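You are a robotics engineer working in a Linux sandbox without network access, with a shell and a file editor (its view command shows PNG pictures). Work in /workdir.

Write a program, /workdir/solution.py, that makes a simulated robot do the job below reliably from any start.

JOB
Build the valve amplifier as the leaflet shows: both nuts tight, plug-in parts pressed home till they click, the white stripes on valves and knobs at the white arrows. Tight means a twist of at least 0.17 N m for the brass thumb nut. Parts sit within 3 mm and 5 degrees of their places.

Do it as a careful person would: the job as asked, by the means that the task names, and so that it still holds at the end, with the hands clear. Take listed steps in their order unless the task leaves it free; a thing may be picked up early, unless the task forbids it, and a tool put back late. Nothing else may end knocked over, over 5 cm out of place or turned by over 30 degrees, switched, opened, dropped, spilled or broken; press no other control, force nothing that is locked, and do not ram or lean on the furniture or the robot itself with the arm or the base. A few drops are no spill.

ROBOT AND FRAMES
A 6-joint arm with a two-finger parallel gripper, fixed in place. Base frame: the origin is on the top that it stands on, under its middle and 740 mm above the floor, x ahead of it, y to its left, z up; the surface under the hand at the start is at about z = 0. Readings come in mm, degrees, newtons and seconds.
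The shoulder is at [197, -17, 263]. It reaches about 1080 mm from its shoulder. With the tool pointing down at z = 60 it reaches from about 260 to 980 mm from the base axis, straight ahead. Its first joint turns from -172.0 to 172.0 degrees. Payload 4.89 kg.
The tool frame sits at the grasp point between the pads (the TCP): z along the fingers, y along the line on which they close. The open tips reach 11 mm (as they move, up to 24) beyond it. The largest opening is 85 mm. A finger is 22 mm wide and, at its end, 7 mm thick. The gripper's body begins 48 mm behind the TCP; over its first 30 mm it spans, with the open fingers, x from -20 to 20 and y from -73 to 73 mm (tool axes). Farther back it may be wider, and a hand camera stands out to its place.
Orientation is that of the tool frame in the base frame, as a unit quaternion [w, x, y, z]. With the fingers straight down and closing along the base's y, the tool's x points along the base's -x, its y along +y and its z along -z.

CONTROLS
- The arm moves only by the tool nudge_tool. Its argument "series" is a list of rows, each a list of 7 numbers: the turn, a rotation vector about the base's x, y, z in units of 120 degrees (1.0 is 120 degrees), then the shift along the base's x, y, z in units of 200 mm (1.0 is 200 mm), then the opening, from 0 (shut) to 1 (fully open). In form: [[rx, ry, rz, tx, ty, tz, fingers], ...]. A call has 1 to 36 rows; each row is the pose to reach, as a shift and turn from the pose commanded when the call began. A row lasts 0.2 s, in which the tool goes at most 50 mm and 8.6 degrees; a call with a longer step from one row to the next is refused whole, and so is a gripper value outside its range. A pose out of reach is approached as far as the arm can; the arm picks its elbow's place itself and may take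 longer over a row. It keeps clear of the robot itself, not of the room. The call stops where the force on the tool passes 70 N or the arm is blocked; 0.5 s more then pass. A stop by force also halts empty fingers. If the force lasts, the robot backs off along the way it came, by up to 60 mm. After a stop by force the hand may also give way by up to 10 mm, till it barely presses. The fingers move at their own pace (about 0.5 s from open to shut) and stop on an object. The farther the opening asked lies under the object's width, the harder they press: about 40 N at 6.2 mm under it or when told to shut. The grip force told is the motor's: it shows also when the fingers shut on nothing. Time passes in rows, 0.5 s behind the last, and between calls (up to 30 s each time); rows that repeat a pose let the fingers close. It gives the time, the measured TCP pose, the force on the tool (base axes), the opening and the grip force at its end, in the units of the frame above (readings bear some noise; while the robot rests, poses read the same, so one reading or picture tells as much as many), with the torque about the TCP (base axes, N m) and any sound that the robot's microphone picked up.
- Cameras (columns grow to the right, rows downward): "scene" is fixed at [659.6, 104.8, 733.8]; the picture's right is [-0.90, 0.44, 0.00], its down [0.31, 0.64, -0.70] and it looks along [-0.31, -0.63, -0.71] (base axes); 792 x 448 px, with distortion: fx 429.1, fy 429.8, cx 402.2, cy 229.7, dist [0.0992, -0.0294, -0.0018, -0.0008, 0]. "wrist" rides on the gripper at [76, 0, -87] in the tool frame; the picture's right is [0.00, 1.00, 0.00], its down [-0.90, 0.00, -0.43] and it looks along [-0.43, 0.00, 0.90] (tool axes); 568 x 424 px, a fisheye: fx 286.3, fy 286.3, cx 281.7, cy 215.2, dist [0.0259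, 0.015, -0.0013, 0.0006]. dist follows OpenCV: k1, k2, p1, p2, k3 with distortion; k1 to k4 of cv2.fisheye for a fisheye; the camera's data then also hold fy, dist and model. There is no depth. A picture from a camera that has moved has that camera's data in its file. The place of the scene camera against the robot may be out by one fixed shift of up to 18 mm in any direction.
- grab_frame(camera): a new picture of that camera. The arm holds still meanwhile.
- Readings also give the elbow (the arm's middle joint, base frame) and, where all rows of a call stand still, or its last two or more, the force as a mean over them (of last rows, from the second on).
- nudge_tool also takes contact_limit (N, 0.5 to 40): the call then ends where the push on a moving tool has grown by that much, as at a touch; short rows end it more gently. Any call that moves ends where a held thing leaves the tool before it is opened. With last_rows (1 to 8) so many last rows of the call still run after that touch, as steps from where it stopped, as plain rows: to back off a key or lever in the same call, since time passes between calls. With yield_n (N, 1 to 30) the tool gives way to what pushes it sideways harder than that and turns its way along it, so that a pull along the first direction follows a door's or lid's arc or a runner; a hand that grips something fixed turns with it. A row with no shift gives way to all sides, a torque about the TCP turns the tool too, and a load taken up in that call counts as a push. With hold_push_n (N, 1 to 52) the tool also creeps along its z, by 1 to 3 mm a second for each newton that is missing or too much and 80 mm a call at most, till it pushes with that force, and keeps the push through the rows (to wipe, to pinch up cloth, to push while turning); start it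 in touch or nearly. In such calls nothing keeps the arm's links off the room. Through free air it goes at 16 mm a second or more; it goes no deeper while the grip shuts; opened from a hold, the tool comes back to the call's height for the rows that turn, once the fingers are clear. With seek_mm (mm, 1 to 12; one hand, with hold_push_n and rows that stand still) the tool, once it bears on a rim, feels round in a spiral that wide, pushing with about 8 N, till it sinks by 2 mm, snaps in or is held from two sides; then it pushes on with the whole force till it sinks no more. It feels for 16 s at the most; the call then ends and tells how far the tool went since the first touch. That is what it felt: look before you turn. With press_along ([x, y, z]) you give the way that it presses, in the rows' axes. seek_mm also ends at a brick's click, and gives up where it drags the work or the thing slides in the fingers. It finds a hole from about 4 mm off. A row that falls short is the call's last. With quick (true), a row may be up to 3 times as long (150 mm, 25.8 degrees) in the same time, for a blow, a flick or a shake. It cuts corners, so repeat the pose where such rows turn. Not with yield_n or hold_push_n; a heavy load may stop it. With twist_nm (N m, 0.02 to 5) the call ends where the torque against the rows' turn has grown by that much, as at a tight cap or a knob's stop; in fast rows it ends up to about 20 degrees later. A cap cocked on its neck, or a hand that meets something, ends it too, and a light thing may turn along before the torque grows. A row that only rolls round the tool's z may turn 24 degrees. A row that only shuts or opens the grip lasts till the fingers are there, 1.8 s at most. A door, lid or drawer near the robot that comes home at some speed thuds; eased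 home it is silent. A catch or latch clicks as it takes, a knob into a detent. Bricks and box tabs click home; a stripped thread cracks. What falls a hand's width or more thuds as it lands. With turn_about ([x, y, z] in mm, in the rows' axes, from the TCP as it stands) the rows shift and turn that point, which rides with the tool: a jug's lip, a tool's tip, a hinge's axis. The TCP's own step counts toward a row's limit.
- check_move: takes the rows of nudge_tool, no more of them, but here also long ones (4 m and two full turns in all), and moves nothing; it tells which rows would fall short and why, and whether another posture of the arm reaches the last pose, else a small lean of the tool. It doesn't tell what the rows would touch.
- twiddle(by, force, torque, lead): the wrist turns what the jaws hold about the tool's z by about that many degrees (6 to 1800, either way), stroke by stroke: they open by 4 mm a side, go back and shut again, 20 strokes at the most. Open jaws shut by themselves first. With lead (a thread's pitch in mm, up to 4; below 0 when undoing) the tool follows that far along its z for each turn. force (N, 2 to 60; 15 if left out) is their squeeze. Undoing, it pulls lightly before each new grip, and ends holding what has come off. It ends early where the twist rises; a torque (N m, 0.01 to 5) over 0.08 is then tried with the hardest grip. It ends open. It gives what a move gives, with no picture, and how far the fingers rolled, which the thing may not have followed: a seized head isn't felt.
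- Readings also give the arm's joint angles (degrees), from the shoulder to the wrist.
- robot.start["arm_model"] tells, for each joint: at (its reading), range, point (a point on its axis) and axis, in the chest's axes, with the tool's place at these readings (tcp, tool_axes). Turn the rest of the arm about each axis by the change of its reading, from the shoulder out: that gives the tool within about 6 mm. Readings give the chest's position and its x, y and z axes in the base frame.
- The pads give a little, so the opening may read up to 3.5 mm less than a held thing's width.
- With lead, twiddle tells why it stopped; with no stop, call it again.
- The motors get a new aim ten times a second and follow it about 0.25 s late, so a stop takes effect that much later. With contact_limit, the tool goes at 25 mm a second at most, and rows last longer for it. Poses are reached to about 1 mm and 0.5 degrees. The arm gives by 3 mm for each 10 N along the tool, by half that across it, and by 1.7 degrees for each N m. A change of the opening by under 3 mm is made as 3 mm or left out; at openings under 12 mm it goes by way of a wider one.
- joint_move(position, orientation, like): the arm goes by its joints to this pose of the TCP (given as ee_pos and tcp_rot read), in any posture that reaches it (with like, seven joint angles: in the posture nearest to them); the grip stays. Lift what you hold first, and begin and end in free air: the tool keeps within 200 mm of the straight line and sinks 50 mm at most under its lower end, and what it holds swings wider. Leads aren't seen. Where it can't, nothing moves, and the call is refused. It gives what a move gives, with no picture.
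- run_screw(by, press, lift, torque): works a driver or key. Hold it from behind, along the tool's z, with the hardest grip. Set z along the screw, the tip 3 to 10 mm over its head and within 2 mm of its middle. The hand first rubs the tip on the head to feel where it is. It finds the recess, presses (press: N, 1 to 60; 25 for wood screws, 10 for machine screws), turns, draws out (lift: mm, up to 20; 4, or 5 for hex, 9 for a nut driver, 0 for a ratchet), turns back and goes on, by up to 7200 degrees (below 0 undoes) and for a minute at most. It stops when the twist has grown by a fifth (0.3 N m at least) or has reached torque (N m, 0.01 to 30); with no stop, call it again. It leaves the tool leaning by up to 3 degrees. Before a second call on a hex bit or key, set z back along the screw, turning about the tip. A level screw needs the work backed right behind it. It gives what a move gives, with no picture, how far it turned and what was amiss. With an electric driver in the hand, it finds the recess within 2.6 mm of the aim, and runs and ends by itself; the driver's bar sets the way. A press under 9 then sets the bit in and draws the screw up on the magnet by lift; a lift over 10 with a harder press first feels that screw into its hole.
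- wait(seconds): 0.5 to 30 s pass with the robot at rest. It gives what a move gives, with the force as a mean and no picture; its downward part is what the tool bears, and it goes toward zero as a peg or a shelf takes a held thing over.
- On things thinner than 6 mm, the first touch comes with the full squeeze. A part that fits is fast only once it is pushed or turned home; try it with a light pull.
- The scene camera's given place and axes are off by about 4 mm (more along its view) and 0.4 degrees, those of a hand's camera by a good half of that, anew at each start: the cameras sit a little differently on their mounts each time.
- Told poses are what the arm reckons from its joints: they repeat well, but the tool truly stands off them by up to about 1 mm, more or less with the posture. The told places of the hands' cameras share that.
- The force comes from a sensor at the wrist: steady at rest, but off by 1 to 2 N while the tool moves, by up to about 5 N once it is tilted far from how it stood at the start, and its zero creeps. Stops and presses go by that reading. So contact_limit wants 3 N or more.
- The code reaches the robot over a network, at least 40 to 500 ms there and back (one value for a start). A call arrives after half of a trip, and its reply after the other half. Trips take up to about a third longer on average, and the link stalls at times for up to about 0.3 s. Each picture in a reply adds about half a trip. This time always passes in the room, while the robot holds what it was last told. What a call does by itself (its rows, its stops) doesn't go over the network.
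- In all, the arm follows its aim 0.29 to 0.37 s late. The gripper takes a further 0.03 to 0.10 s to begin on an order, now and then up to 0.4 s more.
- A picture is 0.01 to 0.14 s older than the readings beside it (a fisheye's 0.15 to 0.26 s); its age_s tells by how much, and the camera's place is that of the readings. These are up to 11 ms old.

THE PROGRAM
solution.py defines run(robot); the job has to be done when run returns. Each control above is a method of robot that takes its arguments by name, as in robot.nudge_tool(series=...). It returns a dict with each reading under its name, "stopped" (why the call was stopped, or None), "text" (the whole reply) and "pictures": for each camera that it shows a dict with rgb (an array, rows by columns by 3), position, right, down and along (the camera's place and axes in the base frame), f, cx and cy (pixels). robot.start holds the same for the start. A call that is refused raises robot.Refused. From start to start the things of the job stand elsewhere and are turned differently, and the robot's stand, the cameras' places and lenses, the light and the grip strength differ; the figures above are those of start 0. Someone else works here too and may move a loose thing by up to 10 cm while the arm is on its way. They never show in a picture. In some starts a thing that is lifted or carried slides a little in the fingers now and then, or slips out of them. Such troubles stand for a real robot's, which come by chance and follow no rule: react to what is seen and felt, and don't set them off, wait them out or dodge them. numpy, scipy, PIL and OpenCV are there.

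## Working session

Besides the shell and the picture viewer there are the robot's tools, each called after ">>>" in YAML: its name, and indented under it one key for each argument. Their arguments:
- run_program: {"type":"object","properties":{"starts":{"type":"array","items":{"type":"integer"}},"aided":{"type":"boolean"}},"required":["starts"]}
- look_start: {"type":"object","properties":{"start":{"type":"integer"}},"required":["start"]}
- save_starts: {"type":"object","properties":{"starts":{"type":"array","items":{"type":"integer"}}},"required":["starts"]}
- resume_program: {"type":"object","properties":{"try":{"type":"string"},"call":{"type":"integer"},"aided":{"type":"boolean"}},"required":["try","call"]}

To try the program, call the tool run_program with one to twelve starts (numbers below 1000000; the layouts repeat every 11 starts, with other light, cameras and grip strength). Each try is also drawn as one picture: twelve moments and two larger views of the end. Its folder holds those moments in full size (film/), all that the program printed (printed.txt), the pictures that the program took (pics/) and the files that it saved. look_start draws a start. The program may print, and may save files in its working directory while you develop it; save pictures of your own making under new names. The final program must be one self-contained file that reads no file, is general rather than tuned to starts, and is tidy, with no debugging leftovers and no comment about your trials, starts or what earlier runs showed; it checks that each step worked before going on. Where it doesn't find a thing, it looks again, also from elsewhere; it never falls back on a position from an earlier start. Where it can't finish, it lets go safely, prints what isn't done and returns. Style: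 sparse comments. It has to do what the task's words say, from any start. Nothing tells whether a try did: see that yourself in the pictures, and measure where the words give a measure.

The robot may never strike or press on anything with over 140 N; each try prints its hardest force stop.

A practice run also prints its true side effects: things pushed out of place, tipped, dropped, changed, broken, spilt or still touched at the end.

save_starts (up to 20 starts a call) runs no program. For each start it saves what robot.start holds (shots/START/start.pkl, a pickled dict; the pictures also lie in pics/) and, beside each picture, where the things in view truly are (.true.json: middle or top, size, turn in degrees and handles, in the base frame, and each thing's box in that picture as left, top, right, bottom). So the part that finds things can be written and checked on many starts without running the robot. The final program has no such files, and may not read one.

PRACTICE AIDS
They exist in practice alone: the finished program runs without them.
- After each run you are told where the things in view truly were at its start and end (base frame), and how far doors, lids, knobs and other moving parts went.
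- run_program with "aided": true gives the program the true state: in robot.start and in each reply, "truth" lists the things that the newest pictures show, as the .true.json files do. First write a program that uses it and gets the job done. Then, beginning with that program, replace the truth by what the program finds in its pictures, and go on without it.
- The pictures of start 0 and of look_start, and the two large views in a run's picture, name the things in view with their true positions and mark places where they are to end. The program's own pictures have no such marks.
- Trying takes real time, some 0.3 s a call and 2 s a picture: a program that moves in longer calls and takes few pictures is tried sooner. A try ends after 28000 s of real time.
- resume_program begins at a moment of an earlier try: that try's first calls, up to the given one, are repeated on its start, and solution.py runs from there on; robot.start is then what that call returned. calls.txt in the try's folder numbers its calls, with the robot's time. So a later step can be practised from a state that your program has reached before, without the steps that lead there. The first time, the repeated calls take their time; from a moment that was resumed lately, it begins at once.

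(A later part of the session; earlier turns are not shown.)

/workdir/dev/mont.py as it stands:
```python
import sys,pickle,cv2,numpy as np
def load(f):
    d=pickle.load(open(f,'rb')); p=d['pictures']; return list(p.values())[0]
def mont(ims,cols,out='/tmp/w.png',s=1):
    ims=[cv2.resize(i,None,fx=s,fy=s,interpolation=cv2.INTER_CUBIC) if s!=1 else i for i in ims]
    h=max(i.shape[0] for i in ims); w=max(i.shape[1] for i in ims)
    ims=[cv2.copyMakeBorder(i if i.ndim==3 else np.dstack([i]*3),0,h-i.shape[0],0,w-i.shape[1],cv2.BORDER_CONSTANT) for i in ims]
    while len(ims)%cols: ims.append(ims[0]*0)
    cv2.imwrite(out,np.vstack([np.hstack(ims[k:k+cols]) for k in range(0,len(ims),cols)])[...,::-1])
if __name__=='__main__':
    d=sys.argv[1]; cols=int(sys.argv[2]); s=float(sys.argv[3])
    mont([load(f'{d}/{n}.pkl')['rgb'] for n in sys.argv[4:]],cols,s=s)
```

```bash
cd /workdir; cat src/k_plan.py dev/z_dev.py dev/lib.py
```

```text
# ---------------------------------------------------------------- planning

SPINS = np.arange(0, 360, 15.0)


def below(height):
    return Box(Frame([0, 0, 0]), (-3000, -3000, -500), (3000, 3000, height))


def around(obstacles, point, reach=330):
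    """The obstacles that matter to a hand near this point, without those that stand right under or over it."""
    return [thing for thing in obstacles if not isinstance(thing, Drum) or 4 < norm((thing.frame.p - point)[:2]) < reach]


def load_balls(held):
    kind = held.kind
    radius = min(kind.radius, kind.length / 2)
    ring = (kind.radius - radius) * heading(np.arange(0, 360, 60.0)) if kind.radius > radius else np.zeros((1, 3))
    points = (np.linspace(radius, kind.length - radius, 4)[:, None, None] * Z + ring).reshape(-1, 3)
    return np.c_[held.frame.world(points), np.full(len(points), radius + 2)]


def lifted(tool, height, load=None):
    """The tool pose straight above, with the hand and its load at that height or higher."""
    balls = hand_balls(25) if load is None else np.vstack([hand_balls(25), load])
    lowest = (tool.world(balls[:, :3])[..., 2] - balls[:, 3]).min(-1)
    return tool.shifted(np.maximum(height - lowest, 0)[..., None] * Z)


def survey_poses(chassis, count, obstacles, done):
    """Tool poses that see the most of the table that earlier views have seen the least of."""
    x, y = grid(np.arange(-780, 781, 40), np.arange(-780, 781, 40))
    cells = chassis.p + np.c_[x, y, 0 * x]
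    cells = cells[(np.hypot(x, y) < (760 if done else 640)) & Bench.in_reach(cells) & (PEDESTAL.distance(cells) > 0)]

    def sees(eyes):
        c = (cells - eyes.p[..., None, :]) @ eyes.R
        up, side = np.degrees(np.arctan2(-c[..., 1], c[..., 2])), np.degrees(np.arctan2(c[..., 0], np.hypot(c[..., 1], c[..., 2])))
        return ((up < 38) & (np.abs(side) < 47) & ((up > -7) | (up > -30) & (np.abs(side) < 15))) * np.minimum(430 / norm(c), 1.2) ** 1.5

    worth = np.interp(norm(cells - chassis.p), [350, 640], [1, 0.35]) * np.prod([1 - 0.5 * sees(view.eye) for view in done], 0)
    x, y, yaw = grid(np.arange(-480, 481, 60), np.arange(-480, 481, 60), [90, 135, 180, 225, 270])
    p = chassis.p + np.c_[x, y, 345 + 0 * x]
    poses = Frame(p, downward(bearing(p - SHOULDER) + yaw))[np.hypot(x, y) < (500 if done else 370)]
    poses = poses[clearance(poses, 85, obstacles).min(0) > 15]
    good, chosen = sees(poses @ CAMERA), []
    for _ in range(count):
        chosen.append((good @ worth).argmax())
        worth = worth * (1 - 0.5 * good[chosen[-1]])
        good[norm((poses @ CAMERA).p - (poses @ CAMERA).p[chosen[-1]]) < 70] = 0
    return [poses[i] for i in chosen]


def viewpoint(arm, obstacles, target, slant, distance, earlier=(), side=None):
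    """A tool pose that sees the target about so many degrees off the vertical, and from a new side or the given one."""
    yaw, pitch, far = grid(SPINS, [-40, -28, -16, -4, 10, 24], distance * np.array([1, 1.2, 1.5, 1.9]))
    poses = aimed(target, yaw, pitch, far)
    eyes = (poses @ CAMERA).p
    sight = unit(eyes - target)
    q = joints(poses)
    cost = (np.abs(between(sight, Z) - slant) / 8 + 5 * np.log(far / distance) + 9 * arm.shunned(poses)
            + norm((q - joints(arm.pose)) * [2, 1, 1, 1, 1, 1]) / 120)
    for view in earlier:
        cost = cost + 5 * np.maximum(1 - between(sight, unit(view.eye.p - target)) / (1.5 * slant + 15), 0)
    if side is not None:
        cost = cost + between(unit(sight * [1, 1, 0]), side) / 12
    line = target + sight[:, None] * np.arange(25, 200, 9.0)[:, None]
    obstacles = around(obstacles, target, 400)
    cost = cost + 6 * (np.min([thing.distance(line).min(-1) for thing in obstacles], 0) < 6)
    for group in np.array_split(np.argsort(cost), 8):
        room, ease, _ = clearance(poses[group], 85, obstacles + [below(TALLEST)])
        free = (room > 18) & (ease > 8)
        if free.any():
            return poses[group[free.argmax()]]
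    raise Setback('no place to look from')


class Grasps:
    """Ways to hold a part, as tool poses in its frame.

    The part's axis crosses the pads `corner` mm off their middle and `depth` mm from their tips, `height` above its foot.
    `back` is how far the open hand withdraws.
    """

    def __init__(self, kind, rows, gap=13):
        self.kind, self.rows, self.gap, self.opening = kind, np.array(rows, float), gap, kind.width + gap
        self.spin, self.pitch, corner, depth, height, self.cost = self.rows.T
        R, lean = downward(self.spin, self.pitch), np.radians(self.pitch)
        pad = np.stack([-np.sign(np.sin(2 * lean)) * corner, 0 * depth, tip_reach(kind.width) - depth], -1)
        self.tools = Frame(np.multiply.outer(height, Z) - apply(R, pad), R)
        self.back = (10 + depth + np.maximum((kind.length - height) * np.cos(lean), -height * np.cos(lean))
                     + kind.radius * np.abs(np.sin(lean)))

    def __getitem__(self, i):
        return Grasps(self.kind, self.rows[i], self.gap)


def holds(kind, pitch):
    """Corner, depth, height and cost of the grips at that angle to the part's axis."""
    lean, (_, low, high, _) = abs(np.sin(np.radians(pitch))), kind.drums[-1]
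    if 60 < abs(pitch) < 120:
        return [(0, depth, low + share * (high - low), 6 / depth + abs(share - 0.4))
                for depth in (9, 5, 3) for share in (0.3, 0.55, 0.8)]
    corners = [(min(abs(pitch) / 5, 6), 0)] + [(1, 1)] * (30 < abs(pitch) < 150)
    drops = [0] + [12] * (kind.domed and abs(pitch) > 30)
    if abs(pitch) <= 60:
        return [(corner, 0, kind.tips - drop + (11 - corner) * lean, cost + drop / 20) for corner, cost in corners for drop in drops]
    return [(corner, 0, high - 2 - drop - (11 - corner) * lean, cost) for corner, cost in corners for drop in drops]


def approach(tool, grasp, skyline):
    """The poses by which the open hand comes to a tool pose."""
    near = tool.shifted(-np.multiply(grasp.back, tool.axis.T).T)
    return [lifted(near, skyline), near, tool]


def effort(arm, tools, grasps, obstacles, skyline):
    """The cost of working at these tool poses: tight room and joints near their ends; infinite where the hand doesn't fit."""
    room, ease, lowest = clearance(tools, grasps.opening, obstacles)
    cost = np.where((room > 0.3) & (ease > -22) & (lowest > 1.0), 0.0, np.inf)
    i = np.nonzero(cost == 0)[0]
    if len(i):
        over, near, tools = [poses[i] for poses in approach(tools, grasps, skyline)]
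        path = [tools.shifted(9 * Z), tools.shifted(35 * Z), lifted(tools, skyline + 20), near, near.shifted(40 * Z), over]
        room, ease_above, _ = np.min([clearance(poses, grasps.opening, obstacles) for poses in path], 0)
        ease, roll = np.minimum(ease[i], ease_above), np.abs(joints(tools)[:, 5])
        cost[i] = np.where((room > 1) & (ease > -22), np.maximum(11 - room, 0) ** 2 / 9 + np.maximum(4 - ease, 0) / 4 + 6 * arm.shunned(tools)
                           + roll / (40 if grasps.kind is NUT else 300) + np.maximum(roll - 155, 0) / 8, np.inf)
    return cost


def plan_direct(arm, bench, part, seat):
    """The cheapest way straight to the seat: cost, grasp, and the part's frame on the seat."""
    kind, best = part.kind, (np.inf, None, None)
    here, there = [around(bench.obstacles(part), point) for point in (part.middle, seat.p)]
    for pitch in (0,) if kind in (NUT, RING) else (0, 10, -10, 20, -20, 32, -32, 45, -45):
        for gap in (13, 7):
            extra = 0.2 * abs(pitch) + (13 - gap) / 3
            if extra >= best[0]:
                continue
            grasps = Grasps(kind, [(spin, pitch, *holds(kind, pitch)[0]) for spin in SPINS], gap)
            take = effort(arm, part.frame @ grasps.tools, grasps, here, bench.skyline(part.middle))
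            put = effort(arm, seat @ grasps.tools, grasps, there, bench.skyline(seat.p))
            if kind.stripe:
                take = put = (take + put + 1.5 * (np.abs(wrap(SPINS)) > 45) * kind.domed) / 2
            if take.min() + put.min() + extra < best[0]:
                spun = Frame([0, 0, 0], turn(Z, SPINS[put.argmin()] - SPINS[take.argmin()]))
                best = (take.min() + put.min() + extra, grasps[take.argmin()], seat @ spun)
    return best


def free_spots(bench, part, count=3):
    """Open places on the table, in easy reach."""
    cells = bench.cells[::5, ::5].reshape(-1, 3)
    cells = cells[(bench.inland(cells) > 60) & (np.abs(norm((cells - SHOULDER)[:, :2]) - 630) < 200)]
    room = np.min([thing.distance(cells + 12 * Z) for thing in bench.obstacles(part)], 0)
    cost = (np.maximum(120 - room, 0) + np.maximum(150 - bench.inland(cells), 0) * 0.7 + norm(cells - bench.chassis.p) / 25
            + np.abs(norm((cells - SHOULDER)[:, :2]) - 620) / 15 + 999 * (room < 55))
    spots = []
    for cell in cells[np.argsort(cost)]:
        if len(spots) < count and all(norm(cell - spot) > 90 for spot in spots):
            spots.append(cell)
    return spots


def plan_aside(arm, bench, part, grasp):
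    """Where to set down a part in this grasp: the cost and the part's frame there."""
    kind, lying, best = grasp.kind, abs(grasp.pitch) > 60, (np.inf, None)
    R = turn(Z, SPINS) @ turn(Y, 90.0 * np.sign(grasp.pitch) * lying) @ turn(Z, -grasp.spin)
    for rank, spot in enumerate(free_spots(bench, part)):
        if rank < best[0]:
            places = Frame(spot + lying * (kind.radius * Z - kind.length / 2 * R[..., 2]), R)
            put = effort(arm, places @ grasp.tools, grasp, around(bench.obstacles(part), spot), bench.skyline(spot)) + rank
            best = min(best, (put.min(), places[put.argmin()]), key=lambda plan: plan[0])
    return best


def plan_staging(arm, bench, part):
    """The cheapest way to stand a part at an open place, or failing that to lay it there."""
    kind, best, obstacles = part.kind, (np.inf, None, None), bench.obstacles(part)
    rolls = np.array([0, 10, -10, 20, -20, 30, -30])
    spins = SPINS if abs(part.axis[2]) > 0.997 else np.r_[rolls, rolls + 180] + bearing(part.frame.R.T @ Z)
    options = []
    for pitches, extra in (([0, 12, 22, 32, 42, 52], 0), ([64, 76, 90, 104, 116, 132, 145] * (not part.upright), 9)):
        for gap in (13, 7):
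            if pitches and all(option[0] > extra + (13 - gap) / 3 + 1 for option in options):
                grasps = Grasps(kind, [(spin, pitch, *hold) for pitch in {*pitches, *[-p for p in pitches]}
                                       for hold in holds(kind, pitch) for spin in spins], gap)
                tools = part.frame @ grasps.tools
                grasps, tools = [batch[between(tools.axis, -Z) < 62] for batch in (grasps, tools)]
                take = (effort(arm, tools, grasps, around(obstacles, part.middle), bench.skyline(part.middle)) + grasps.cost + extra
                        + (13 - gap) / 3 + np.minimum(np.abs(grasps.pitch), 60) / 30 + np.maximum(between(tools.axis, -Z) - 40, 0) / 8)
                options += [(take[i], grasps[i]) for i in np.argsort(take)[:4] if np.isfinite(take[i])]
    for take, grasp in sorted(options, key=lambda option: option[0]):
        if take < best[0]:
            put, place = plan_aside(arm, bench, part, grasp)
            best = min(best, (take + put, grasp, place), key=lambda plan: plan[0])
    return best




import json, traceback, time, pickle
np.set_printoptions(suppress=True, precision=2, linewidth=200)
DEV = dict(clock=0, truth=None, n=0, looks=[], calls=0)
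def log(*a):
    print(f"{DEV['clock']:.0f}s #{DEV['calls']}", *[f'{x:.2f}' if isinstance(x, (float, np.floating)) else x for x in a], flush=True)
def show(p):
    s = f"<{p.kind.name[:5]} {p.middle.round(1)} s{p.score:.1f}" + ('' if p.upright else f' ax{p.axis.round(2)}')
    T = [t for t in DEV['truth'] or [] if p.kind.name.split()[0][:5] in t['name'] and (p.kind is not TRANSFORMER or 'transf' in t['name'])]
    if T:
        t = min(T, key=lambda t: norm(p.middle - t['centre'])); d = t['centre'] - p.middle
        if norm(d) < 25: s += f" T{d.round(1)}" + (f" y{t['yaw'] - 90:.0f}" if p.kind.stripe else '') + (f" t{t['tilt']}" if t['tilt'] else '')
    return s + '>'
class Spy:
    def __init__(s, r): s.r = r; s.start = r.start; s.Refused = r.Refused
    def __getattr__(s, n):
        def f(**k):
            d = getattr(s.r, n)(**k); DEV['calls'] += 1
            DEV['clock'] = d.get('clock', DEV['clock'])
            if n == 'grab_frame':
                DEV['truth'] = d.get('truth')
                DEV['looks'].append(dict(call=DEV['calls'], p=d.get('ee_pos'), q=d.get('tcp_rot'), o=d.get('opening'), truth=d.get('truth'), mount=View.mount.tolist(), last=DEV.get('last')))
            elif 'ee_pos' in d: DEV['last'] = (d['ee_pos'], d['tcp_rot'], d['opening'])
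            if n == 'check_move' and 'would fall short' in d['text']: log('check:', d['text'][:200])
            if d.get('heard') and d['heard'] != 'snap': log('HEARD', d['heard'])
            return d
        return f
_run = run
def run(robot):
    DEV['truth'] = robot.start.get('truth')
    try: _run(Spy(robot))
    except Exception: traceback.print_exc(file=__import__('sys').stdout)
    json.dump(DEV['looks'], open('looks.json', 'w'), default=lambda x: np.asarray(x).tolist())
    log('END cpu', time.process_time())
    print('\n' * 40)
import pickle,glob,json,sys,time,os
for f in sorted(glob.glob('/workdir/src/[a-y]_*.py')): exec(compile(open(f).read(),f,'exec'))
np.set_printoptions(suppress=True,linewidth=200,precision=2)
sys.path.insert(0,'/workdir/dev')
from mont import mont
def shot(k): return pickle.load(open(f'/workdir/shots/{k}/start.pkl','rb'))
def truth(k):
    T=[]
    for f in glob.glob(f'/workdir/shots/*/pics/*.true.json'):
        if int(f.split('/')[3])%11==k%11:
            for t in json.load(open(f))['things']:
                if not any(u['name']==t['name'] and norm(np.subtract(u['centre'],t['centre']))<8 for u in T): T.append(t)
    return T
def survey(k):
    f=sorted(glob.glob(f'/workdir/runs/01[01]_start{k}/survey.pkl'))[-1]; st,out=pickle.load(open(f,'rb'))
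    T=[]
    for tr in [st['truth']]+[o[4] for o in out]:
        for t in tr:
            if not any(u['name']==t['name'] and norm(np.subtract(u['centre'],t['centre']))<8 for u in T): T.append(t)
    return st,[View(o[0],Frame(o[1],o[2]),o[3]) for o in out],T
def oldview(run,n):
    d=pickle.load(open(f'/workdir/runs/{run}/{n}.pkl','rb'))
    return View(d['pictures']['wrist'],Frame(*d['ee']) if 'ee' in d else None,d.get('opening',85))
def crop(v,P,mm,size=260,gamma=0.7):
    P=np.array(P,float); w=unit(P-v.eye.p); a=unit(np.cross(v.eye.R[:,1],w)); b=np.cross(w,a); t=np.linspace(-mm,mm,size)
    m=v.project(P+t[None,:,None]*a+t[:,None,None]*b).astype(np.float32)
    im=(255*(cv2.remap(v.rgb,m,None,cv2.INTER_CUBIC)/255)**gamma).astype(np.uint8)
    def to(Q):
        d=unit(np.asarray(Q)-v.eye.p); q=v.eye.p+d*(dot(P-v.eye.p,w)/(d@w))[...,None]-P
        return (np.stack([q@a,q@b],-1)/mm+1)*(size-1)/2
    return im,to
KN={'ring t':TRANSFORMER,'clamp ':PLATE,'brass ':NUT,'fuse c':FUSE,'blue c':CAPACITOR,'rectif':RECTIFIER,'power ':POWER,'driver':DRIVER,'red da':RING,'black ':KNOB}
def chassis_of(k):
    p,R,m=pickle.load(open('/workdir/dev/chassis.pkl','rb'))[k]; View.mount=m; return Frame(p,R)
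def unpack(t):
    rgb,p,R,K,dist,tp,tR,op=t
    return View(dict(rgb=rgb,position=p,right=R[:,0],down=R[:,1],along=R[:,2],f=K[0,0],fy=K[1,1],cx=K[0,2],cy=K[1,2],dist=dist,model='fisheye'),Frame(tp,tR),op)
def draw(v,p,mm=None,size=300,dots=True):
    k=p.kind; im,to=crop(v,p.middle,mm or np.hypot(k.length/2,k.radius)+4,size); fr,e,_=facing(k,p.foot[None],p.axis[None],v.eye.p); pts,_,sh=[c[0] for c in k.outline(e,48)]
    if dots:
        for q in to(fr[0].world(pts[sh&~k.hidden(pts,e[0])])): cv2.circle(im,np.int32(q*8).tolist(),6,(255,0,255),-1,cv2.LINE_AA,3)
    return im
```

```bash
cd /workdir; grep -v '^$' runs/013_start0/printed.txt | cut -c1-210 | awk '{t=$1; sub("s","",t); if (t+0>=380 || $1 !~ /s$/) print}' | grep -v ' plan ' | head -230
```

```text
ee_pos: [139.6, -521.8, 128.4]
tcp_rot: [0.001, 0.706, 0.708, 0.0]
contact_force: [-0.1, 0.2, -0.6]
ft_torque: [0.0, -0.01, -0.03]
opening: 0.0
gripper_force: 31.6
joint angles: [-96.1, 20.4, 0.0, 117.6, 137.9, 89.9, -6.3]
elbow: [50.9, -148.0, 662.0]
chest position: [-0.0, -0.1, 262.9]
chest axes: [[1.0, 0.0, 0.0], [0.0, 1.0, 0.0], [0.0, 0.0, 1.0]]
stopped in row 4: the held thing left the tool; the commanded pose is now the measured one
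ee_pos: [428.6, -783.4, 145.4]
tcp_rot: [-0.001, 0.608, 0.794, 0.0]
contact_force: [-0.3, -0.3, -0.1]
ft_torque: [0.06, -0.03, -0.02]
opening: 0.0
gripper_force: 31.7
joint angles: [-73.7, 61.1, 0.0, 40.8, 101.8, 90.1, 1.3]
elbow: [171.0, -355.1, 468.0]
chest position: [-0.0, -0.1, 262.9]
chest axes: [[1.0, 0.0, 0.0], [0.0, 1.0, 0.0], [0.0, 0.0, 1.0]]
stopped in row 5: the held thing left the tool; the commanded pose is now the measured one
ee_pos: [269.0, -683.1, 129.5]
tcp_rot: [0.008, 0.686, 0.727, -0.005]
contact_force: [0.2, -1.6, 0.9]
mean force: [-1.79, 0.56, 6.91]
ft_torque: [0.01, -0.01, 0.0]
opening: 25.0
gripper_force: 39.1
joint angles: [-83.8, 39.9, 0.0, 84.2, 125.1, 89.8, 2.9]
elbow: [95.9, -270.1, 588.8]
the tool went since the first touch: [-0.2, 0.3, -0.1]
chest position: [-0.0, -0.1, 262.9]
chest axes: [[1.0, 0.0, 0.0], [0.0, 1.0, 0.0], [0.0, 0.0, 1.0]]
stopped in row 6: it sank and bears again, or is held from two sides; the commanded pose is now the measured one
380s #224 study <thumb [ 452.2 -387.8    7. ] s5.5 T[-0.2 -0.2 -0. ]> 5.51 0.81 None
385s #228 near <thumb [ 452.2 -387.7    7. ] s5.5 T[-0.2 -0.3 -0. ]> [0.   0.07 0.  ] 5.35 0.60
394s #234 grip 25.40 [ 0.2 -0.2 -0.6] [-0.45  0.53 -0.4 ]
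398s #237 hold <thumb [ 452.9 -388.3  137.5] s5.5 T[-0.9  0.3  0.5] t1> seen [ 0.66  0.15 -0.06] [ 0. -0. -0.] 0.57 None
403s #240 hold <thumb [ 269.9 -683.2  115.7] s5.5 T[0.1 1.2 0.3] t2> seen [ 0.46  0.39 -0.09] [ 0.01 -0.    0.  ] 0.64 None
403s #240 local [ 1.75 -0.64 -0.  ] 0.80
408s #243   at [ 0.67 -0.83 -5.5 ] [-0.5 -0.2 -0.8]  stopped in row 5: the force on the tool changed by as much as was aske
408s #243   at [ 0.67 -0.83 -5.5 ] [-0.5 -0.2 -0.8]  stopped in row 5: the force on the tool changed by as much as was aske
413s #244 SEEK
413s #244   at [ 0.88 -0.92 -5.4 ] [ 0.2 -1.4 -0.1]  stopped in row 6: it sank and bears again, or is held from two sides; 
413s #244 SETBACK the thumb nut does not go in clock: 412.8
ee_pos: [268.6, -681.8, 129.9]
tcp_rot: [0.006, 0.688, 0.726, -0.004]
contact_force: [0.2, -1.4, -0.1]
mean force: [-1.97, 0.26, 6.63]
ft_torque: [0.02, -0.01, -0.01]
opening: 25.0
gripper_force: 39.8
joint angles: [-83.9, 39.8, 0.0, 84.2, 124.8, 89.9, 3.0]
elbow: [96.1, -270.1, 590.0]
the tool went since the first touch: [-0.1, 0.3, -0.1]
chest position: [-0.0, -0.1, 262.9]
chest axes: [[1.0, 0.0, 0.0], [0.0, 1.0, 0.0], [0.0, 0.0, 1.0]]
stopped in row 6: it sank and bears again, or is held from two sides; the commanded pose is now the measured one
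414s #246 hold <thumb [ 268.6 -683.1  137.5] s5.5 T[ 0.4  1.1 -0.5]> seen [ 0.96  0.13 -0.07] [ 0. -0. -0.] 0.57 None
420s #249 hold <thumb [ 451.8 -387.9   21.5] s5.5 T[-0.8  0.9 -0.5]> seen [ 0.68  0.31 -0.04] [ 0. -0.  0.] 0.56 None
420s #249 local [-0. -0.  0.] None
426s #252 set down 0.19 [ 0.6 -0.1 -0.1]
433s #257 study <thumb [ 451.5 -387.2    7. ] s5.7 T[-0.5  0.2  0. ]> 5.71 0.88 None
438s #261 near <thumb [ 451.5 -387.     7. ] s5.7 T[-0.5 -0.  -0. ]> [0.02 0.21 0.  ] 5.47 0.62
447s #267 grip 25.00 [-0.4 -0.2 -1. ] [-0.04  0.37  0.1 ]
451s #270 hold <thumb [ 451.7 -386.7  136.8] s5.7 T[0.3 0.7 0.2] t1> seen [-0.01  0.22 -0.07] [ 0. -0.  0.] 0.51 None
456s #273 hold <thumb [ 270.3 -683.1  116.1] s5.7 T[-0.3  0.1 -0.1] t1> seen [ 0.15  0.39 -0.11] [ 0. -0.  0.] 0.59 None
456s #273 local [ 3.14 -1.16  0.01] 0.86
461s #276   at [-0.41  0.09 -6.  ] [ 0.2 -0.2  0.5]  stopped in row 5: the force on the tool changed by as much as was aske
461s #276   at [-0.41  0.09 -6.  ] [ 0.2 -0.2  0.5]  stopped in row 5: the force on the tool changed by as much as was aske
468s #277 SEEK
468s #277   at [ 2.01 -1.98 -4.6 ] [ 0.9 -1.1  0.3]  stopped in row 6: it sank and bears again, or is held from two sides; 
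534s #278 twiddle clock: 534.3
ee_pos: [267.4, -680.7, 127.1]
tcp_rot: [0.004, 0.882, -0.472, 0.004]
contact_force: [-0.2, -0.4, -0.4]
mean force: [-0.15, -0.28, -0.18]
ft_torque: [0.04, -0.03, -0.02]
opening: 37.4
gripper_force: 0.0
joint angles: [-83.9, 39.9, 0.0, 84.5, 125.0, 89.9, 152.4]
elbow: [96.2, -270.0, 589.0]
chest position: [-0.0, -0.1, 262.9]
chest axes: [[1.0, 0.0, 0.0], [0.0, 1.0, 0.0], [0.0, 0.0, 1.0]]
strokes: 7
598s #279 twiddle clock: 597.5
ee_pos: [267.5, -680.7, 124.3]
tcp_rot: [0.006, 0.883, -0.469, -0.001]
contact_force: [0.1, 0.1, -0.2]
mean force: [0.32, 0.26, -0.06]
ft_torque: [-0.04, 0.0, -0.01]
opening: 37.4
gripper_force: 0.0
joint angles: [-83.7, 40.2, 0.0, 84.4, 125.1, 90.5, 152.2]
elbow: [96.8, -272.1, 588.1]
chest position: [-0.0, -0.1, 262.9]
chest axes: [[1.0, 0.0, 0.0], [0.0, 1.0, 0.0], [0.0, 0.0, 1.0]]
strokes: 6
598s #279   at [ 2.4  -1.96  0.7 ] [ 0.1  0.1 -0.2]  None
598s #279 IN thumb nut -0.70 
602s #283 after <thumb [ 269.5 -683.1  108.9] s0.0 T[-1.5  2.1 -4.9]> [-0.07  0.2   4.86] 0.45 2.08
604s #285 study <thumb [ 239. -786.    7.] s5.4 T[-1.  1. -0.]> 5.42 0.93 None
612s #289 near <thumb [ 238.7 -785.4    7. ] s5.4 T[-0.7  0.4 -0. ]> [-0.35  0.58  0.  ] 4.60 0.64
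618s #293 grip 25.00 [-0.5 -0.2  0.3] [ 0.11 -0.11  0.2 ]
622s #296 hold <thumb [ 239.4 -784.7  142.5] s5.4 T[-0.4 -0.3  0.5] t1> seen [-0.08 -0.02 -0.06] [ 0. -0. -0.] 0.63 None
626s #299 hold <thumb [ 478.9 -671.9  116. ] s5.4 T[ 0.1 -0.1 -0. ] t1> seen [ 0.26  0.28 -0.08] [-0. -0.  0.] 0.73 None
626s #299 local [ 1.03 -1.35  0.  ] 0.75
631s #302   at [ 0.21 -1.42 -5.2 ] [-3.   2.2  0.6]  stopped in row 5: the force on the tool changed by as much as was aske
631s #302   at [ 0.21 -1.42 -5.2 ] [-3.   2.2  0.6]  stopped in row 5: the force on the tool changed by as much as was aske
637s #303 SEEK
637s #303   at [ 0.56 -1.51 -5.1 ] [ 0.  -0.5  0.8]  stopped in row 6: it sank and bears again, or is held from two sides; 
637s #303 SETBACK the thumb nut does not go in clock: 637.2
ee_pos: [477.7, -671.6, 130.2]
tcp_rot: [0.004, 0.591, 0.807, -0.004]
contact_force: [0.0, -0.5, 0.8]
mean force: [-1.28, 1.0, 7.08]
ft_torque: [-0.02, -0.01, -0.02]
opening: 25.0
gripper_force: 39.7
joint angles: [-67.8, 49.4, 0.0, 66.1, 116.2, 90.1, 4.6]
elbow: [187.9, -296.0, 540.0]
the tool went since the first touch: [-0.1, 0.3, -0.1]
chest position: [-0.0, -0.1, 262.9]
chest axes: [[1.0, 0.0, 0.0], [0.0, 1.0, 0.0], [0.0, 0.0, 1.0]]
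stopped in row 6: it sank and bears again, or is held from two sides; the commanded pose is now the measured one
639s #305 hold <thumb [ 478.  -671.4  136.4] s5.4 T[0.  0.4 0.6]> seen [ 0.11 -0.01 -0.1 ] [ 0. -0. -0.] 0.62 None
644s #308 hold <thumb [ 451.5 -388.1   20.4] s5.4 T[0.5 0.1 0.6]> seen [ 0.05  0.47 -0.11] [0.01 0.   0.  ] 0.54 None
644s #308 local [-0. -0.  0.] None
650s #311 set down -0.30 [-0.1  0.6  0.4]
657s #316 study <thumb [ 452.  -387.9    7. ] s6.0 T[-0.  -0.1 -0. ]> 6.06 0.92 None
661s #320 near <thumb [ 451.8 -387.6    7. ] s6.0 T[ 0.2 -0.4 -0. ]> [-0.2   0.28  0.  ] 5.58 0.65
670s #326 grip 25.40 [-0.1 -0.3  0. ] [0.26 0.59 0.4 ]
674s #329 hold <thumb [ 451.8 -386.8  136.9] s6.0 T[ 0.2 -0.2  0.1] t2> seen [-0.86  0.01 -0.14] [ 0. -0.  0.] 0.56 None
679s #332 hold <thumb [ 478.8 -671.8  116.3] s6.0 T[ 0.2 -0.2  0.7] t2> seen [-0.33  0.17 -0.12] [ 0. -0.  0.] 0.53 None
679s #332 local [ 1.47 -0.62  0.  ] 0.74
683s #335   at [ 0.41 -0.88 -5.1 ] [-2.4  3.   0.8]  stopped in row 5: the force on the tool changed by as much as was aske
683s #335   at [ 0.41 -0.88 -5.1 ] [-2.4  3.   0.8]  stopped in row 5: the force on the tool changed by as much as was aske
689s #336 SEEK
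689s #336   at [ 0.95 -0.91 -4.9 ] [-0.3  0.9  0.5]  stopped in row 6: it sank and bears again, or is held from two sides; 
754s #337 twiddle clock: 754.3
ee_pos: [477.8, -670.2, 126.9]
tcp_rot: [0.006, 0.932, -0.363, 0.004]
contact_force: [0.2, 0.2, -0.3]
mean force: [0.16, 0.18, -0.17]
ft_torque: [-0.03, 0.02, -0.03]
opening: 37.4
gripper_force: 0.1
joint angles: [-67.8, 49.4, 0.0, 66.6, 116.9, 90.2, 154.9]
elbow: [189.0, -296.0, 540.2]
chest position: [-0.0, -0.1, 262.9]
chest axes: [[1.0, 0.0, 0.0], [0.0, 1.0, 0.0], [0.0, 0.0, 1.0]]
strokes: 7
816s #338 twiddle clock: 816.3
ee_pos: [478.2, -669.9, 125.4]
tcp_rot: [0.008, 0.932, -0.363, 0.001]
contact_force: [0.4, 0.4, -0.3]
mean force: [0.36, 0.57, -0.11]
ft_torque: [-0.08, 0.05, -0.03]
opening: 37.1
gripper_force: 0.0
joint angles: [-67.6, 49.6, 0.0, 66.5, 116.8, 90.6, 154.8]
elbow: [189.9, -297.0, 539.1]
chest position: [-0.0, -0.1, 262.9]
chest axes: [[1.0, 0.0, 0.0], [0.0, 1.0, 0.0], [0.0, 0.0, 1.0]]
strokes: 6
816s #338   at [ 1.55 -0.51 -0.1 ] [ 0.4  0.4 -0.3]  None
816s #338 IN thumb nut 0.10 
820s #342 after <thumb [ 479.4 -671.3  106.2] s0.0 T[-1.4  1.3 -2.2]> [0.17 0.28 2.24] 0.65 2.52
825s #344 study <fuse  [  50.7 -439.4   13.9] s4.9> 4.90 0.75 None
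825s #345 check: would fall short: row 13, 14, 15, 16 (row 13: joint 6 at its end (1 is at the shoulder); short by 2.0 mm and 146.0 degrees; another posture of the arm reaches the last pose)
832s #349 near <fuse  [  51.1 -438.9   13.9] s4.9> [ 0.44  0.55 -0.  ] 5.03 0.82
842s #355 grip 15.60 [0.  0.9 0.2] [ 0.64  0.05 -0.13]
845s #358 hold <fuse  [  51.5 -439.   144.2] s4.9> seen [-0.45 -0.23  0.01] [-0. -0.  0.] 0.51 None
851s #361 hold <fuse  [ 374.7 -691.8   93.4] s4.9> seen [-0.13  0.44 -0.  ] [-0.01 -0.    0.  ] 0.71 None
851s #361 local [ 2.14  0.02 -0.39] 0.73
856s #364   at [ -1.71   0.03 -12.8 ] [-0.2  0.4  0.6]  stopped in row 5: the force on the tool changed by as much as was aske
857s #365   at [ -1.77  -0.22 -12.38] [0.  0.2 0.2]  stopped in row 5: the force on the tool changed by as much as was aske
861s #366 SEEK
861s #366   at [-0.81 -0.51 -5.75] [ 0.9 -1.   0.9]  stopped in row 6: it sank and bears again, or is held from two sides; 
861s #366   at [-0.81 -0.51 -5.75] [ 0.9 -1.   0.9]  stopped in row 6: it sank and bears again, or is held from two sides; 
865s #367   at [-1.11 -0.53 -1.53] [-0.9  4.3 25.6]  None
870s #368   at [-1.   -0.5   3.94] [-4.3  9.3 48.7]  None
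870s #368 IN fuse carrier -3.70 
876s #373 after <fuse  [ 375.2 -691.4   74. ] s0.0> [-0.02 -0.01  0.57] 0.28 1.06
879s #375 study <capac [ 366.9 -868.1   22.5] s5.9 T[0.1 0.1 0.5]> 5.64 0.83 None
883s #379 near <capac [ 367.  -868.5   22.5] s5.9 T[0.  0.5 0.5]> [ 0.05 -0.44 -0.  ] 6.26 0.83
893s #385 grip 25.00 [-0.1 -0.1  0.2] [-0.33  0.2   0.65]
897s #388 hold <capac [ 366.9 -868.6  152.6] s5.9 T[0.1 0.6 0.4]> seen [-0.28  0.32  0.02] [ 0. -0. -0.] 0.89 None
901s #391 hold <capac [ 332.1 -688.4   99. ] s5.9 T[-0.1  0.4 -0. ]> seen [-0.32  0.41  0.04] [-0. -0.  0.] 0.77 None
901s #391 local [ 2.03  1.26 -0.38] 0.88
906s #394   at [ -1.98   0.12 -11.33] [-0.6  0.6  0.4]  stopped in row 5: the force on the tool changed by as much as was aske
907s #395   at [ -1.74   0.07 -11.17] [-0.6  0.7  0.5]  stopped in row 5: the force on the tool changed by as much as was aske
911s #396 SEEK
911s #396   at [ 1.14  0.59 -5.28] [ 0.2 -0.4  1. ]  stopped in row 6: it sank and bears again, or is held from two sides; 
911s #396   at [ 1.14  0.59 -5.28] [ 0.2 -0.4  1. ]  stopped in row 6: it sank and bears again, or is held from two sides; 
914s #397   at [ 1.85  0.23 -0.12] [-1.4  7.3 22.8] snap None
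914s #397 IN capacitor -0.20 snap
921s #402 after <capac [ 332.1 -687.6   81.1] s0.0 T[-1.1  1.6 -1.1]> [0.17 0.24 0.59] 0.33 1.03
924s #404 study <capac [ 219.6 -875.8   22.5] s5.7 T[-0.6 -0.2  0.5]> 5.49 0.82 None
928s #408 near <capac [ 219.6 -875.7   22.5] s5.7 T[-0.6 -0.3  0.5]> [0.07 0.1  0.  ] 5.73 0.79
938s #414 grip 25.00 [0.6 0.1 0.9] [-0.75  0.37  0.49]
942s #417 hold <capac [ 219.1 -876.3  152.9] s5.7 T[-0.1  0.3  0.1]> seen [-0.26  0.06 -0.09] [ 0. -0.  0.] 0.95 None
947s #420 hold <capac [ 418.1 -683.    98. ] s5.7 T[-0.1  0.   0. ]> seen [-0.32  0.18 -0.16] [-0.01 -0.    0.  ] 0.84 None
947s #420 local [1.59 1.12 0.  ] 0.85
952s #423   at [  0.45   0.28 -11.  ] [-0.3  0.9  1.1]  stopped in row 5: the force on the tool changed by as much as was aske
954s #424   at [  0.72   0.36 -10.8 ] [ 0.1  0.5 -0.3]  stopped in row 5: the force on the tool changed by as much as was aske
957s #425 SEEK
957s #425   at [ 1.4   0.36 -5.4 ] [0.2 0.5 1. ]  stopped in row 6: it sank and bears again, or is held from two sides; 
957s #425   at [ 1.4   0.36 -5.4 ] [0.2 0.5 1. ]  stopped in row 6: it sank and bears again, or is held from two sides; 
961s #426   at [ 1.32  0.18 -0.  ] [-2.8  8.5 25. ] snap None
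961s #426 IN capacitor 0.00 snap
967s #431 after <capac [ 417.8 -682.2   79. ] s0.0 T[-0.8  0.2  1. ]> [-0.03  0.8  -1.48] 0.63 4.18
973s #433 study <recti [ 186.7 -194.1   58.2] s3.3> 3.06 0.38 -4.51
981s #437 near <recti [ 186.9 -193.6   58.2] s3.3> [0.26 0.5  0.  ] 3.29 0.37
990s #442 grip 30.80 [0.3 1.5 0.9] [-0.02 -0.13 -0.02]
994s #445 hold <recti [ 186.7 -193.4  182.8] s3.3> seen [-0.21  0.09 -0.02] [0. 0. 0.] 0.50 None
1000s #448 hold <recti [ 451.9 -387.7   66.5] s3.3> seen [-0.23  0.09  0.01] [-0.  0. -0.] 0.59 None
1000s #448 local [-0. -0. -0.] None
1005s #451 set down -0.11 [0.2 1.8 1. ]
1014s #456 study <recti [ 453.1 -390.3   52.2] s3.9> 3.85 0.50 None
1019s #458 study <recti [ 453.  -390.1   52.2] s4.4> 4.47 0.46 -14.59
1024s #462 near <recti [ 453.  -389.7   52.2] s4.4> [0.02 0.41 0.  ] 3.12 0.53
1035s #468 grip 30.00 [0.  0.9 0.4] [ 0.19 -0.56 -0.37]
1039s #471 hold <recti [ 453.3 -389.9  182.6] s4.4> seen [0.   0.07 0.01] [ 0. -0.  0.] 0.56 None
1045s #474 hold <recti [ 371.6 -627.6  131.4] s4.4> seen [-0.12 -0.06 -0.04] [-0.01 -0.    0.  ] 0.46 None
1045s #474 local [1.67 1.46 0.01] 0.82
1050s #477   at [ -0.76  -0.13 -13.8 ] [0.8 0.2 0.9]  stopped in row 5: the force on the tool changed by as much as was aske
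1051s #478   at [ -0.95  -0.5  -13.8 ] [0.4 0.5 1.2]  stopped in row 5: the force on the tool changed by as much as was aske
1056s #479 SEEK
```

```bash
cd /workdir; ls runs/013_start0 runs/013_start0/film; grep -A6 twiddle runs/013_start0/printed.txt | head -40 | cut -c1-700
```

```text
runs/013_start0:
calls.txt
film
film.png
looks.json
pics
printed.txt
solution.py

runs/013_start0/film:
00_0s.png
01_35s.png
02_97s.png
03_137s.png
04_192s.png
05_268s.png
06_413s.png
07_663s.png
08_957s.png
09_1121s.png
10_1309s.png
11_1468s.png
534s #278 twiddle clock: 534.3
ee_pos: [267.4, -680.7, 127.1]
tcp_rot: [0.004, 0.882, -0.472, 0.004]
contact_force: [-0.2, -0.4, -0.4]
mean force: [-0.15, -0.28, -0.18]
ft_torque: [0.04, -0.03, -0.02]
opening: 37.4
--
598s #279 twiddle clock: 597.5
ee_pos: [267.5, -680.7, 124.3]
tcp_rot: [0.006, 0.883, -0.469, -0.001]
contact_force: [0.1, 0.1, -0.2]
mean force: [0.32, 0.26, -0.06]
ft_torque: [-0.04, 0.0, -0.01]
opening: 37.4
--
754s #337 twiddle clock: 754.3
ee_pos: [477.8, -670.2, 126.9]
tcp_rot: [0.006, 0.932, -0.363, 0.004]
contact_force: [0.2, 0.2, -0.3]
mean force: [0.16, 0.18, -0.17]
ft_torque: [-0.03, 0.02, -0.03]
opening: 37.4
--
816s #338 twiddle clock: 816.3
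ee_pos: [478.2, -669.9, 125.4]
tcp_rot: [0.008, 0.932, -0.363, 0.001]
contact_force: [0.4, 0.4, -0.3]
mean force: [0.36, 0.57, -0.11]
ft_torque: [-0.08, 0.05, -0.03]
opening: 37.1
```

```bash
cd /workdir; grep -A22 'twiddle clock' runs/013_start0/printed.txt | grep -E 'twiddle|stroke|roll|stop|turn|twist' | cut -c1-400; grep -v '^$' runs/013_start0/printed.txt | cut -c1-170 | awk '{t=$1; sub("s","",t); if (t+0>=1056 && $1 ~ /s$/) print}' | grep -v ' plan ' | grep -v ' near ' | sed 's/stopped in row.*//' | head -130
```

```text
534s #278 twiddle clock: 534.3
fingers rolled: 1050.0
strokes: 7
598s #279 twiddle clock: 597.5
fingers rolled: 900.0
strokes: 6
754s #337 twiddle clock: 754.3
fingers rolled: 1050.0
strokes: 7
816s #338 twiddle clock: 816.3
fingers rolled: 900.0
strokes: 6
1056s #479 SEEK
1056s #479   at [ 0.61  0.93 -1.1 ] [0.4 0.7 1.5]  
1056s #479   at [ 0.61  0.93 -1.1 ] [0.4 0.7 1.5]  
1059s #480   at [1.19 0.82 0.2 ] [-1.2  2.6  0.3] snap 
1059s #480 IN rectifier -0.20 snap
1064s #484 after <recti [ 371.7 -627.2  109.6] s0.0> [ 0.08  0.33 -1.59] 0.44 1.62
1066s #486 study <power [ 297.2 -473.1   46.1] s5.3 T[-0.2  1.1 -0.1] y-70> 5.29 0.63 None
1072s #488 study <power [ 296.8 -472.7   46.1] s5.9 T[ 0.2  0.7 -0.1] y-70> 6.07 0.60 -68.01
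1072s #489 check: would fall short: row 14, 15, 16, 17, 18, 19, 20, 21, 22 (row 14: joint 6 at its end (1 is at the shoulder); short by 2.0 mm and 150.0 degrees; another 
1072s #490 check: would fall short: row 14, 15, 16, 17, 18, 19, 20, 21, 22, 23 (row 14: joint 6 at its end (1 is at the shoulder); short by 2.0 mm and 151.0 degrees; anot
1072s #491 check: would fall short: row 14, 15, 16, 17, 18, 19, 20, 21, 22, 23, 24 (row 14: joint 6 at its end (1 is at the shoulder); short by 2.0 mm and 151.0 degrees; 
1088s #501 grip 28.10 [0.3 0.6 1.1] [-0.22  0.29  0.31]
1092s #504 hold <power [ 296.6 -472.8  176. ] s5.9 T[ 0.4 -0.2 -0. ] y-69> seen [-0.2  -0.67 -0.01] [ 0.01  0.   -0.  ] 0.67 0.79
1102s #508 hold <power [ 299.3 -621.8  125.2] s5.9 T[-0.3 -0.2 -0.2] y-268> seen [ 0.33  0.22 -0.1 ] [-0. -0.  0.] 0.44 1.34
1102s #508 local [ 1.7  -1.73 -0.01] 0.84
1107s #511   at [ -0.1  -0.2 -14.1] [-0.2  0.3  1.1]  
1108s #512   at [ -0.73   1.04 -14.  ] [0.2 0.3 1.3]  
1117s #513 SEEK
1117s #513   at [-0.07 -3.81 -1.6 ] [1.2 0.4 1.2]  
1117s #513   at [-0.07 -3.81 -1.6 ] [1.2 0.4 1.2]  
1121s #514   at [ 0.93 -2.42 -0.  ] [ 0.8  6.1 27.4] snap None
1121s #514 IN power valve -0.00 snap
1128s #519 after <power [ 298.9 -621.3  103.4] s0.0 T[0.1 2.3 1.6] y-268> [-0.34  0.33 -1.74] 0.34 2.32
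1130s #521 study <power [ 208.4 -422.6   46.1] s5.5 T[ 0.6  0.6 -0.1] y-163> 5.56 0.56 None
1135s #523 study <power [ 209.1 -422.1   46.1] s5.4 T[-0.1  0.1 -0.1] y-163> 4.74 0.51 None
1143s #526 study <power [ 209.1 -422.2   46.1] s5.5 T[-0.1  0.2 -0.1] y-163> 5.45 0.52 None
1148s #528 study <power [ 209.1 -422.    46.1] s5.6 T[-0.1  0.  -0.1] y-163> 5.40 0.54 -163.11
1165s #538 grip 28.10 [-0.5  0.7  0.5] [-0.45 -0.35  0.41]
1168s #541 hold <power [ 209.  -422.4  176.2] s5.6 T[-0.   0.4 -0.2] y-163> seen [ 0.06  0.01 -0.08] [-0.  0.  0.] 0.75 None
1175s #544 hold <power [ 443.2 -614.   124.5] s5.6 T[-0.2  0.   0.5] y-267> seen [ 0.45 -0.11 -0.1 ] [-0. -0.  0.] 0.38 2.52
1175s #544 local [ 1.03 -1.35 -0.01] 0.86
1180s #547   at [ 0.09 -0.68 -7.6 ] [-0.5  0.7  0.2]  
1182s #548   at [-0.05 -0.4  -1.3 ] [-0.7  1.2  1.6]  
1182s #548   at [-0.05 -0.4  -1.3 ] [-0.7  1.2  1.6]  
1185s #549   at [ 0.27 -0.95  0.2 ] [-1.3  2.6  1.5] snap 
1185s #549 IN power valve -0.20 snap
1190s #553 after <power [ 442.3 -613.   103.7] s0.0 T[-0.3  1.   1.3] y-267> [-0.69  0.54 -1.42] 0.44 3.03
1194s #555 study <drive [ 255.3 -373.7   28.5] s4.8 T[-0.3 -0.3  0.5]> 4.81 0.67 None
1209s #565 grip 20.70 [-0.7  0.1  1.2] [-0.24  0.05  0.07]
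1213s #568 hold <drive [ 255.  -374.3  158.6] s4.8 T[0.  0.3 0.4]> seen [-0.53  0.04  0.02] [ 0.  0. -0.] 0.69 None
1218s #571 hold <drive [ 328.1 -568.6  101.8] s4.8 T[-0.1  0.6  0.2]> seen [ 0.4   0.03 -0.09] [-0.02 -0.    0.  ] 0.51 None
1218s #571 local [ 2.61  0.86 -0.01] 0.80
1223s #574   at [ 0.73  0.14 -6.2 ] [-0.5  1.1  0.7]  
1224s #575   at [ 0.63  0.11 -6.3 ] [0.1 1.2 0.9]  
1227s #576 SEEK
1227s #576   at [ 1.15  0.17 -1.4 ] [-0.4  1.2  1.8]  
1227s #576   at [ 1.15  0.17 -1.4 ] [-0.4  1.2  1.8]  
1230s #577   at [ 1.91  0.1  -0.3 ] [-0.6  1.7  1.7] snap 
1230s #577 IN driver valve 0.30 snap
1235s #581 after <drive [ 328.6 -567.6   84.8] s0.0 T[-0.6  1.6  4.2]> [ 0.4   0.28 -3.68] 0.57 2.10
1239s #583 study <drive [ 255.4 -265.4   41.5] s4.6 T[-0.4  0.4  0.5]> 4.46 0.50 None
1252s #591 grip 20.30 [0.  0.7 0.5] [ 0.01  0.28 -0.27]
1256s #594 hold <drive [ 255.5 -264.6  158.9] s4.6 T[ 0.5 -0.4  0.1]> seen [-1.19  0.21 -0.03] [0.01 0.   0.  ] 0.71 None
1262s #597 hold <drive [ 407.9 -563.7  101.4] s4.6 T[ 0.1 -0.3  0.6]> seen [ 0.18 -0.24  0.04] [-0.01  0.   -0.  ] 0.61 None
1262s #597 local [1.99 0.36 0.35] 0.65
1266s #600   at [ 1.78  0.24 -5.47] [-0.5  2.1  0.1]  
1268s #601   at [ 1.7   0.21 -5.59] [0.1 1.7 1.1]  
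1277s #602 SEEK
1277s #602   at [ 2.66 -0.78 -0.74] [1.4 0.4 0.7]  
1277s #602   at [ 2.66 -0.78 -0.74] [1.4 0.4 0.7]  
1280s #603   at [2.22 0.2  0.5 ] [0.2 0.4 1.1] snap 
1280s #603 IN driver valve -0.10 snap
1286s #607 after <drive [ 408.5 -563.2   87.7] s0.0 T[-0.5  1.2  1.3]> [ 0.43  0.2  -0.78] 0.60 3.10
1288s #609 study <dampe [ 221.4 -480.6    6. ] s6.2 T[-0.4 -0.4 -0. ]> 6.08 0.95 None
1300s #617 grip 30.40 [-0.6  0.   0.2] [-0.2   0.07  0.02]
1304s #620 hold <dampe [ 221.4 -479.9  136.5] s6.2 T[-0.4 -0.1  0.5]> seen [ 0.01  0.29 -0.03] [-0.  0. -0.] 0.51 None
1308s #623 hold <dampe [ 327.6 -567.9  128.9] s6.2 T[ 0.4 -0.1  0.1]> seen [ 0.15  0.36 -0.06] [-0.01 -0.    0.  ] 0.56 None
1308s #623 local [ 2.    0.77 -0.01] 0.84
1314s #626   at [  0.77   0.01 -30.5 ] [-0.1 -0.1 -0.1]  
1318s #627   at [-0.96 -0.01  1.4 ] [-0.7  2.1  5.2]  None
1318s #627   at [-0.96 -0.01  1.4 ] [-0.7  2.1  5.2]  None
1318s #627 IN damper ring -1.40 
1325s #632 after <dampe [ 328.3 -567.5   69.1] s0.0 T[-0.3  1.5  3.9]> [ 0.07  0.37 -3.87] 0.71 5.12
1328s #634 study <dampe [ 494.  -165.9    6. ] s4.8 T[-1.  -0.1 -0. ]> 4.83 0.84 None
1342s #643 grip 30.00 [-0.3 -0.2  0.2] [ 0.25 -0.23  0.02]
1345s #646 hold <dampe [ 493.4 -165.7  135.7] s4.8 T[-0.4  0.7  0.3]> seen [ 0.16  0.52 -0.09] [-0.  0.  0.] 0.58 None
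1351s #649 hold <dampe [ 408.5 -563.6  129.2] s4.8 T[ 0.5  0.6 -0.2]> seen [ 0.41  0.41 -0.08] [-0. -0.  0.] 0.52 None
1351s #649 local [ 1.86  0.71 -0.01] 0.71
1357s #652   at [  0.78  -0.24 -22.81] [-0.1  0.4 -0.2]  
1361s #653   at [-0.36  0.18  1.5 ] [0.7 3.1 6.8]  None
1361s #653   at [-0.36  0.18  1.5 ] [0.7 3.1 6.8]  None
1361s #653 IN damper ring -1.50 
1368s #658 after <dampe [ 408.1 -563.1   71.5] s0.0 T[-0.1  1.1  1.5]> [ 0.03  0.26 -1.48] 0.65 4.41
1371s #660 study <knob [ 351.8 -237.     9. ] s6.6 T[-0.8 -0.   0. ] y-10> 6.79 0.87 -10.85
1385s #670 grip 27.70 [-0.1 -0.1  1. ] [-0.51  0.36 -0.56]
1389s #673 hold <knob [ 351.2 -236.1  139.6] s6.6 T[-0.2  0.1  0.4] y-10> seen [0.23 0.06 0.16] [ 0. -0.  0.] 0.92 None
1396s #676 hold <knob [ 253.7 -574.2   88.6] s6.6 T[0.3 0.2 0.4] y-266> seen [-0.16  0.25  0.01] [-0. -0. -0.] 0.47 None
1396s #676 local [-0.  0.  0.] None
1400s #679   at [  0.44  -0.12 -11.8 ] [-0.7  0.4  0.6]  
1402s #680   at [  0.49  -0.03 -11.7 ] [-0.3  0.6  1. ]  
1406s #681 SEEK
1406s #681   at [ 1.99  1.44 -1.29] [-0.4  0.3  1.1]  
1406s #681   at [ 1.99  1.44 -1.29] [-0.4  0.3  1.1]  
1410s #682   at [1.62 2.07 2.5 ] [-1.   6.3 22.1] snap None
1410s #682 IN knob -2.50 snap
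1416s #687 after <knob [ 253.7 -573.5   66.5] s0.0 T[-0.7  2.5  3.5] y-264> [ 0.28  0.53 -3.51] 0.39 -1.19
1421s #689 study <knob [ 360.6 -143.9    9. ] s6.6> 6.62 0.76 -68.93
1421s #690 check: would fall short: row 13, 14, 15, 16 (row 13: joint 6 at its end (1 is at the shoulder); short by 1.0 mm and 139.0 degrees; another posture of the arm r
1440s #701 grip 27.70 [-0.4  0.2  0.7] [ 0.13 -0.72  0.29]
1444s #704 hold <knob [ 360.4 -143.2  139. ] s6.6> seen [-0.1   0.33 -0.03] [ 0.01 -0.    0.  ] 0.85 -1.82
1452s #707 hold <knob [ 483.2 -561.6   88.6] s6.6> seen [-1.29 -0.37 -0.14] [0. 0. 0.] 0.64 -5.48
1452s #707 local [0. 0. 0.] None
1458s #710   at [ 0.67  0.   -1.3 ] [-0.5 -0.3  1.5]  
1458s #710   at [ 0.67  0.   -1.3 ] [-0.5 -0.3  1.5]  
1458s #710   at [ 0.67  0.   -1.3 ] [-0.5 -0.3  1.5]  
1461s #711   at [0.48 0.55 1.61] [-5.2  5.8 23.2] snap None
1461s #711 IN knob -1.50 snap
1468s #716 after <knob [ 483.2 -560.8   70.4] s0.0> [0.1  0.41 0.37] 0.44 -0.15
1468s #716 END cpu 51.11
```

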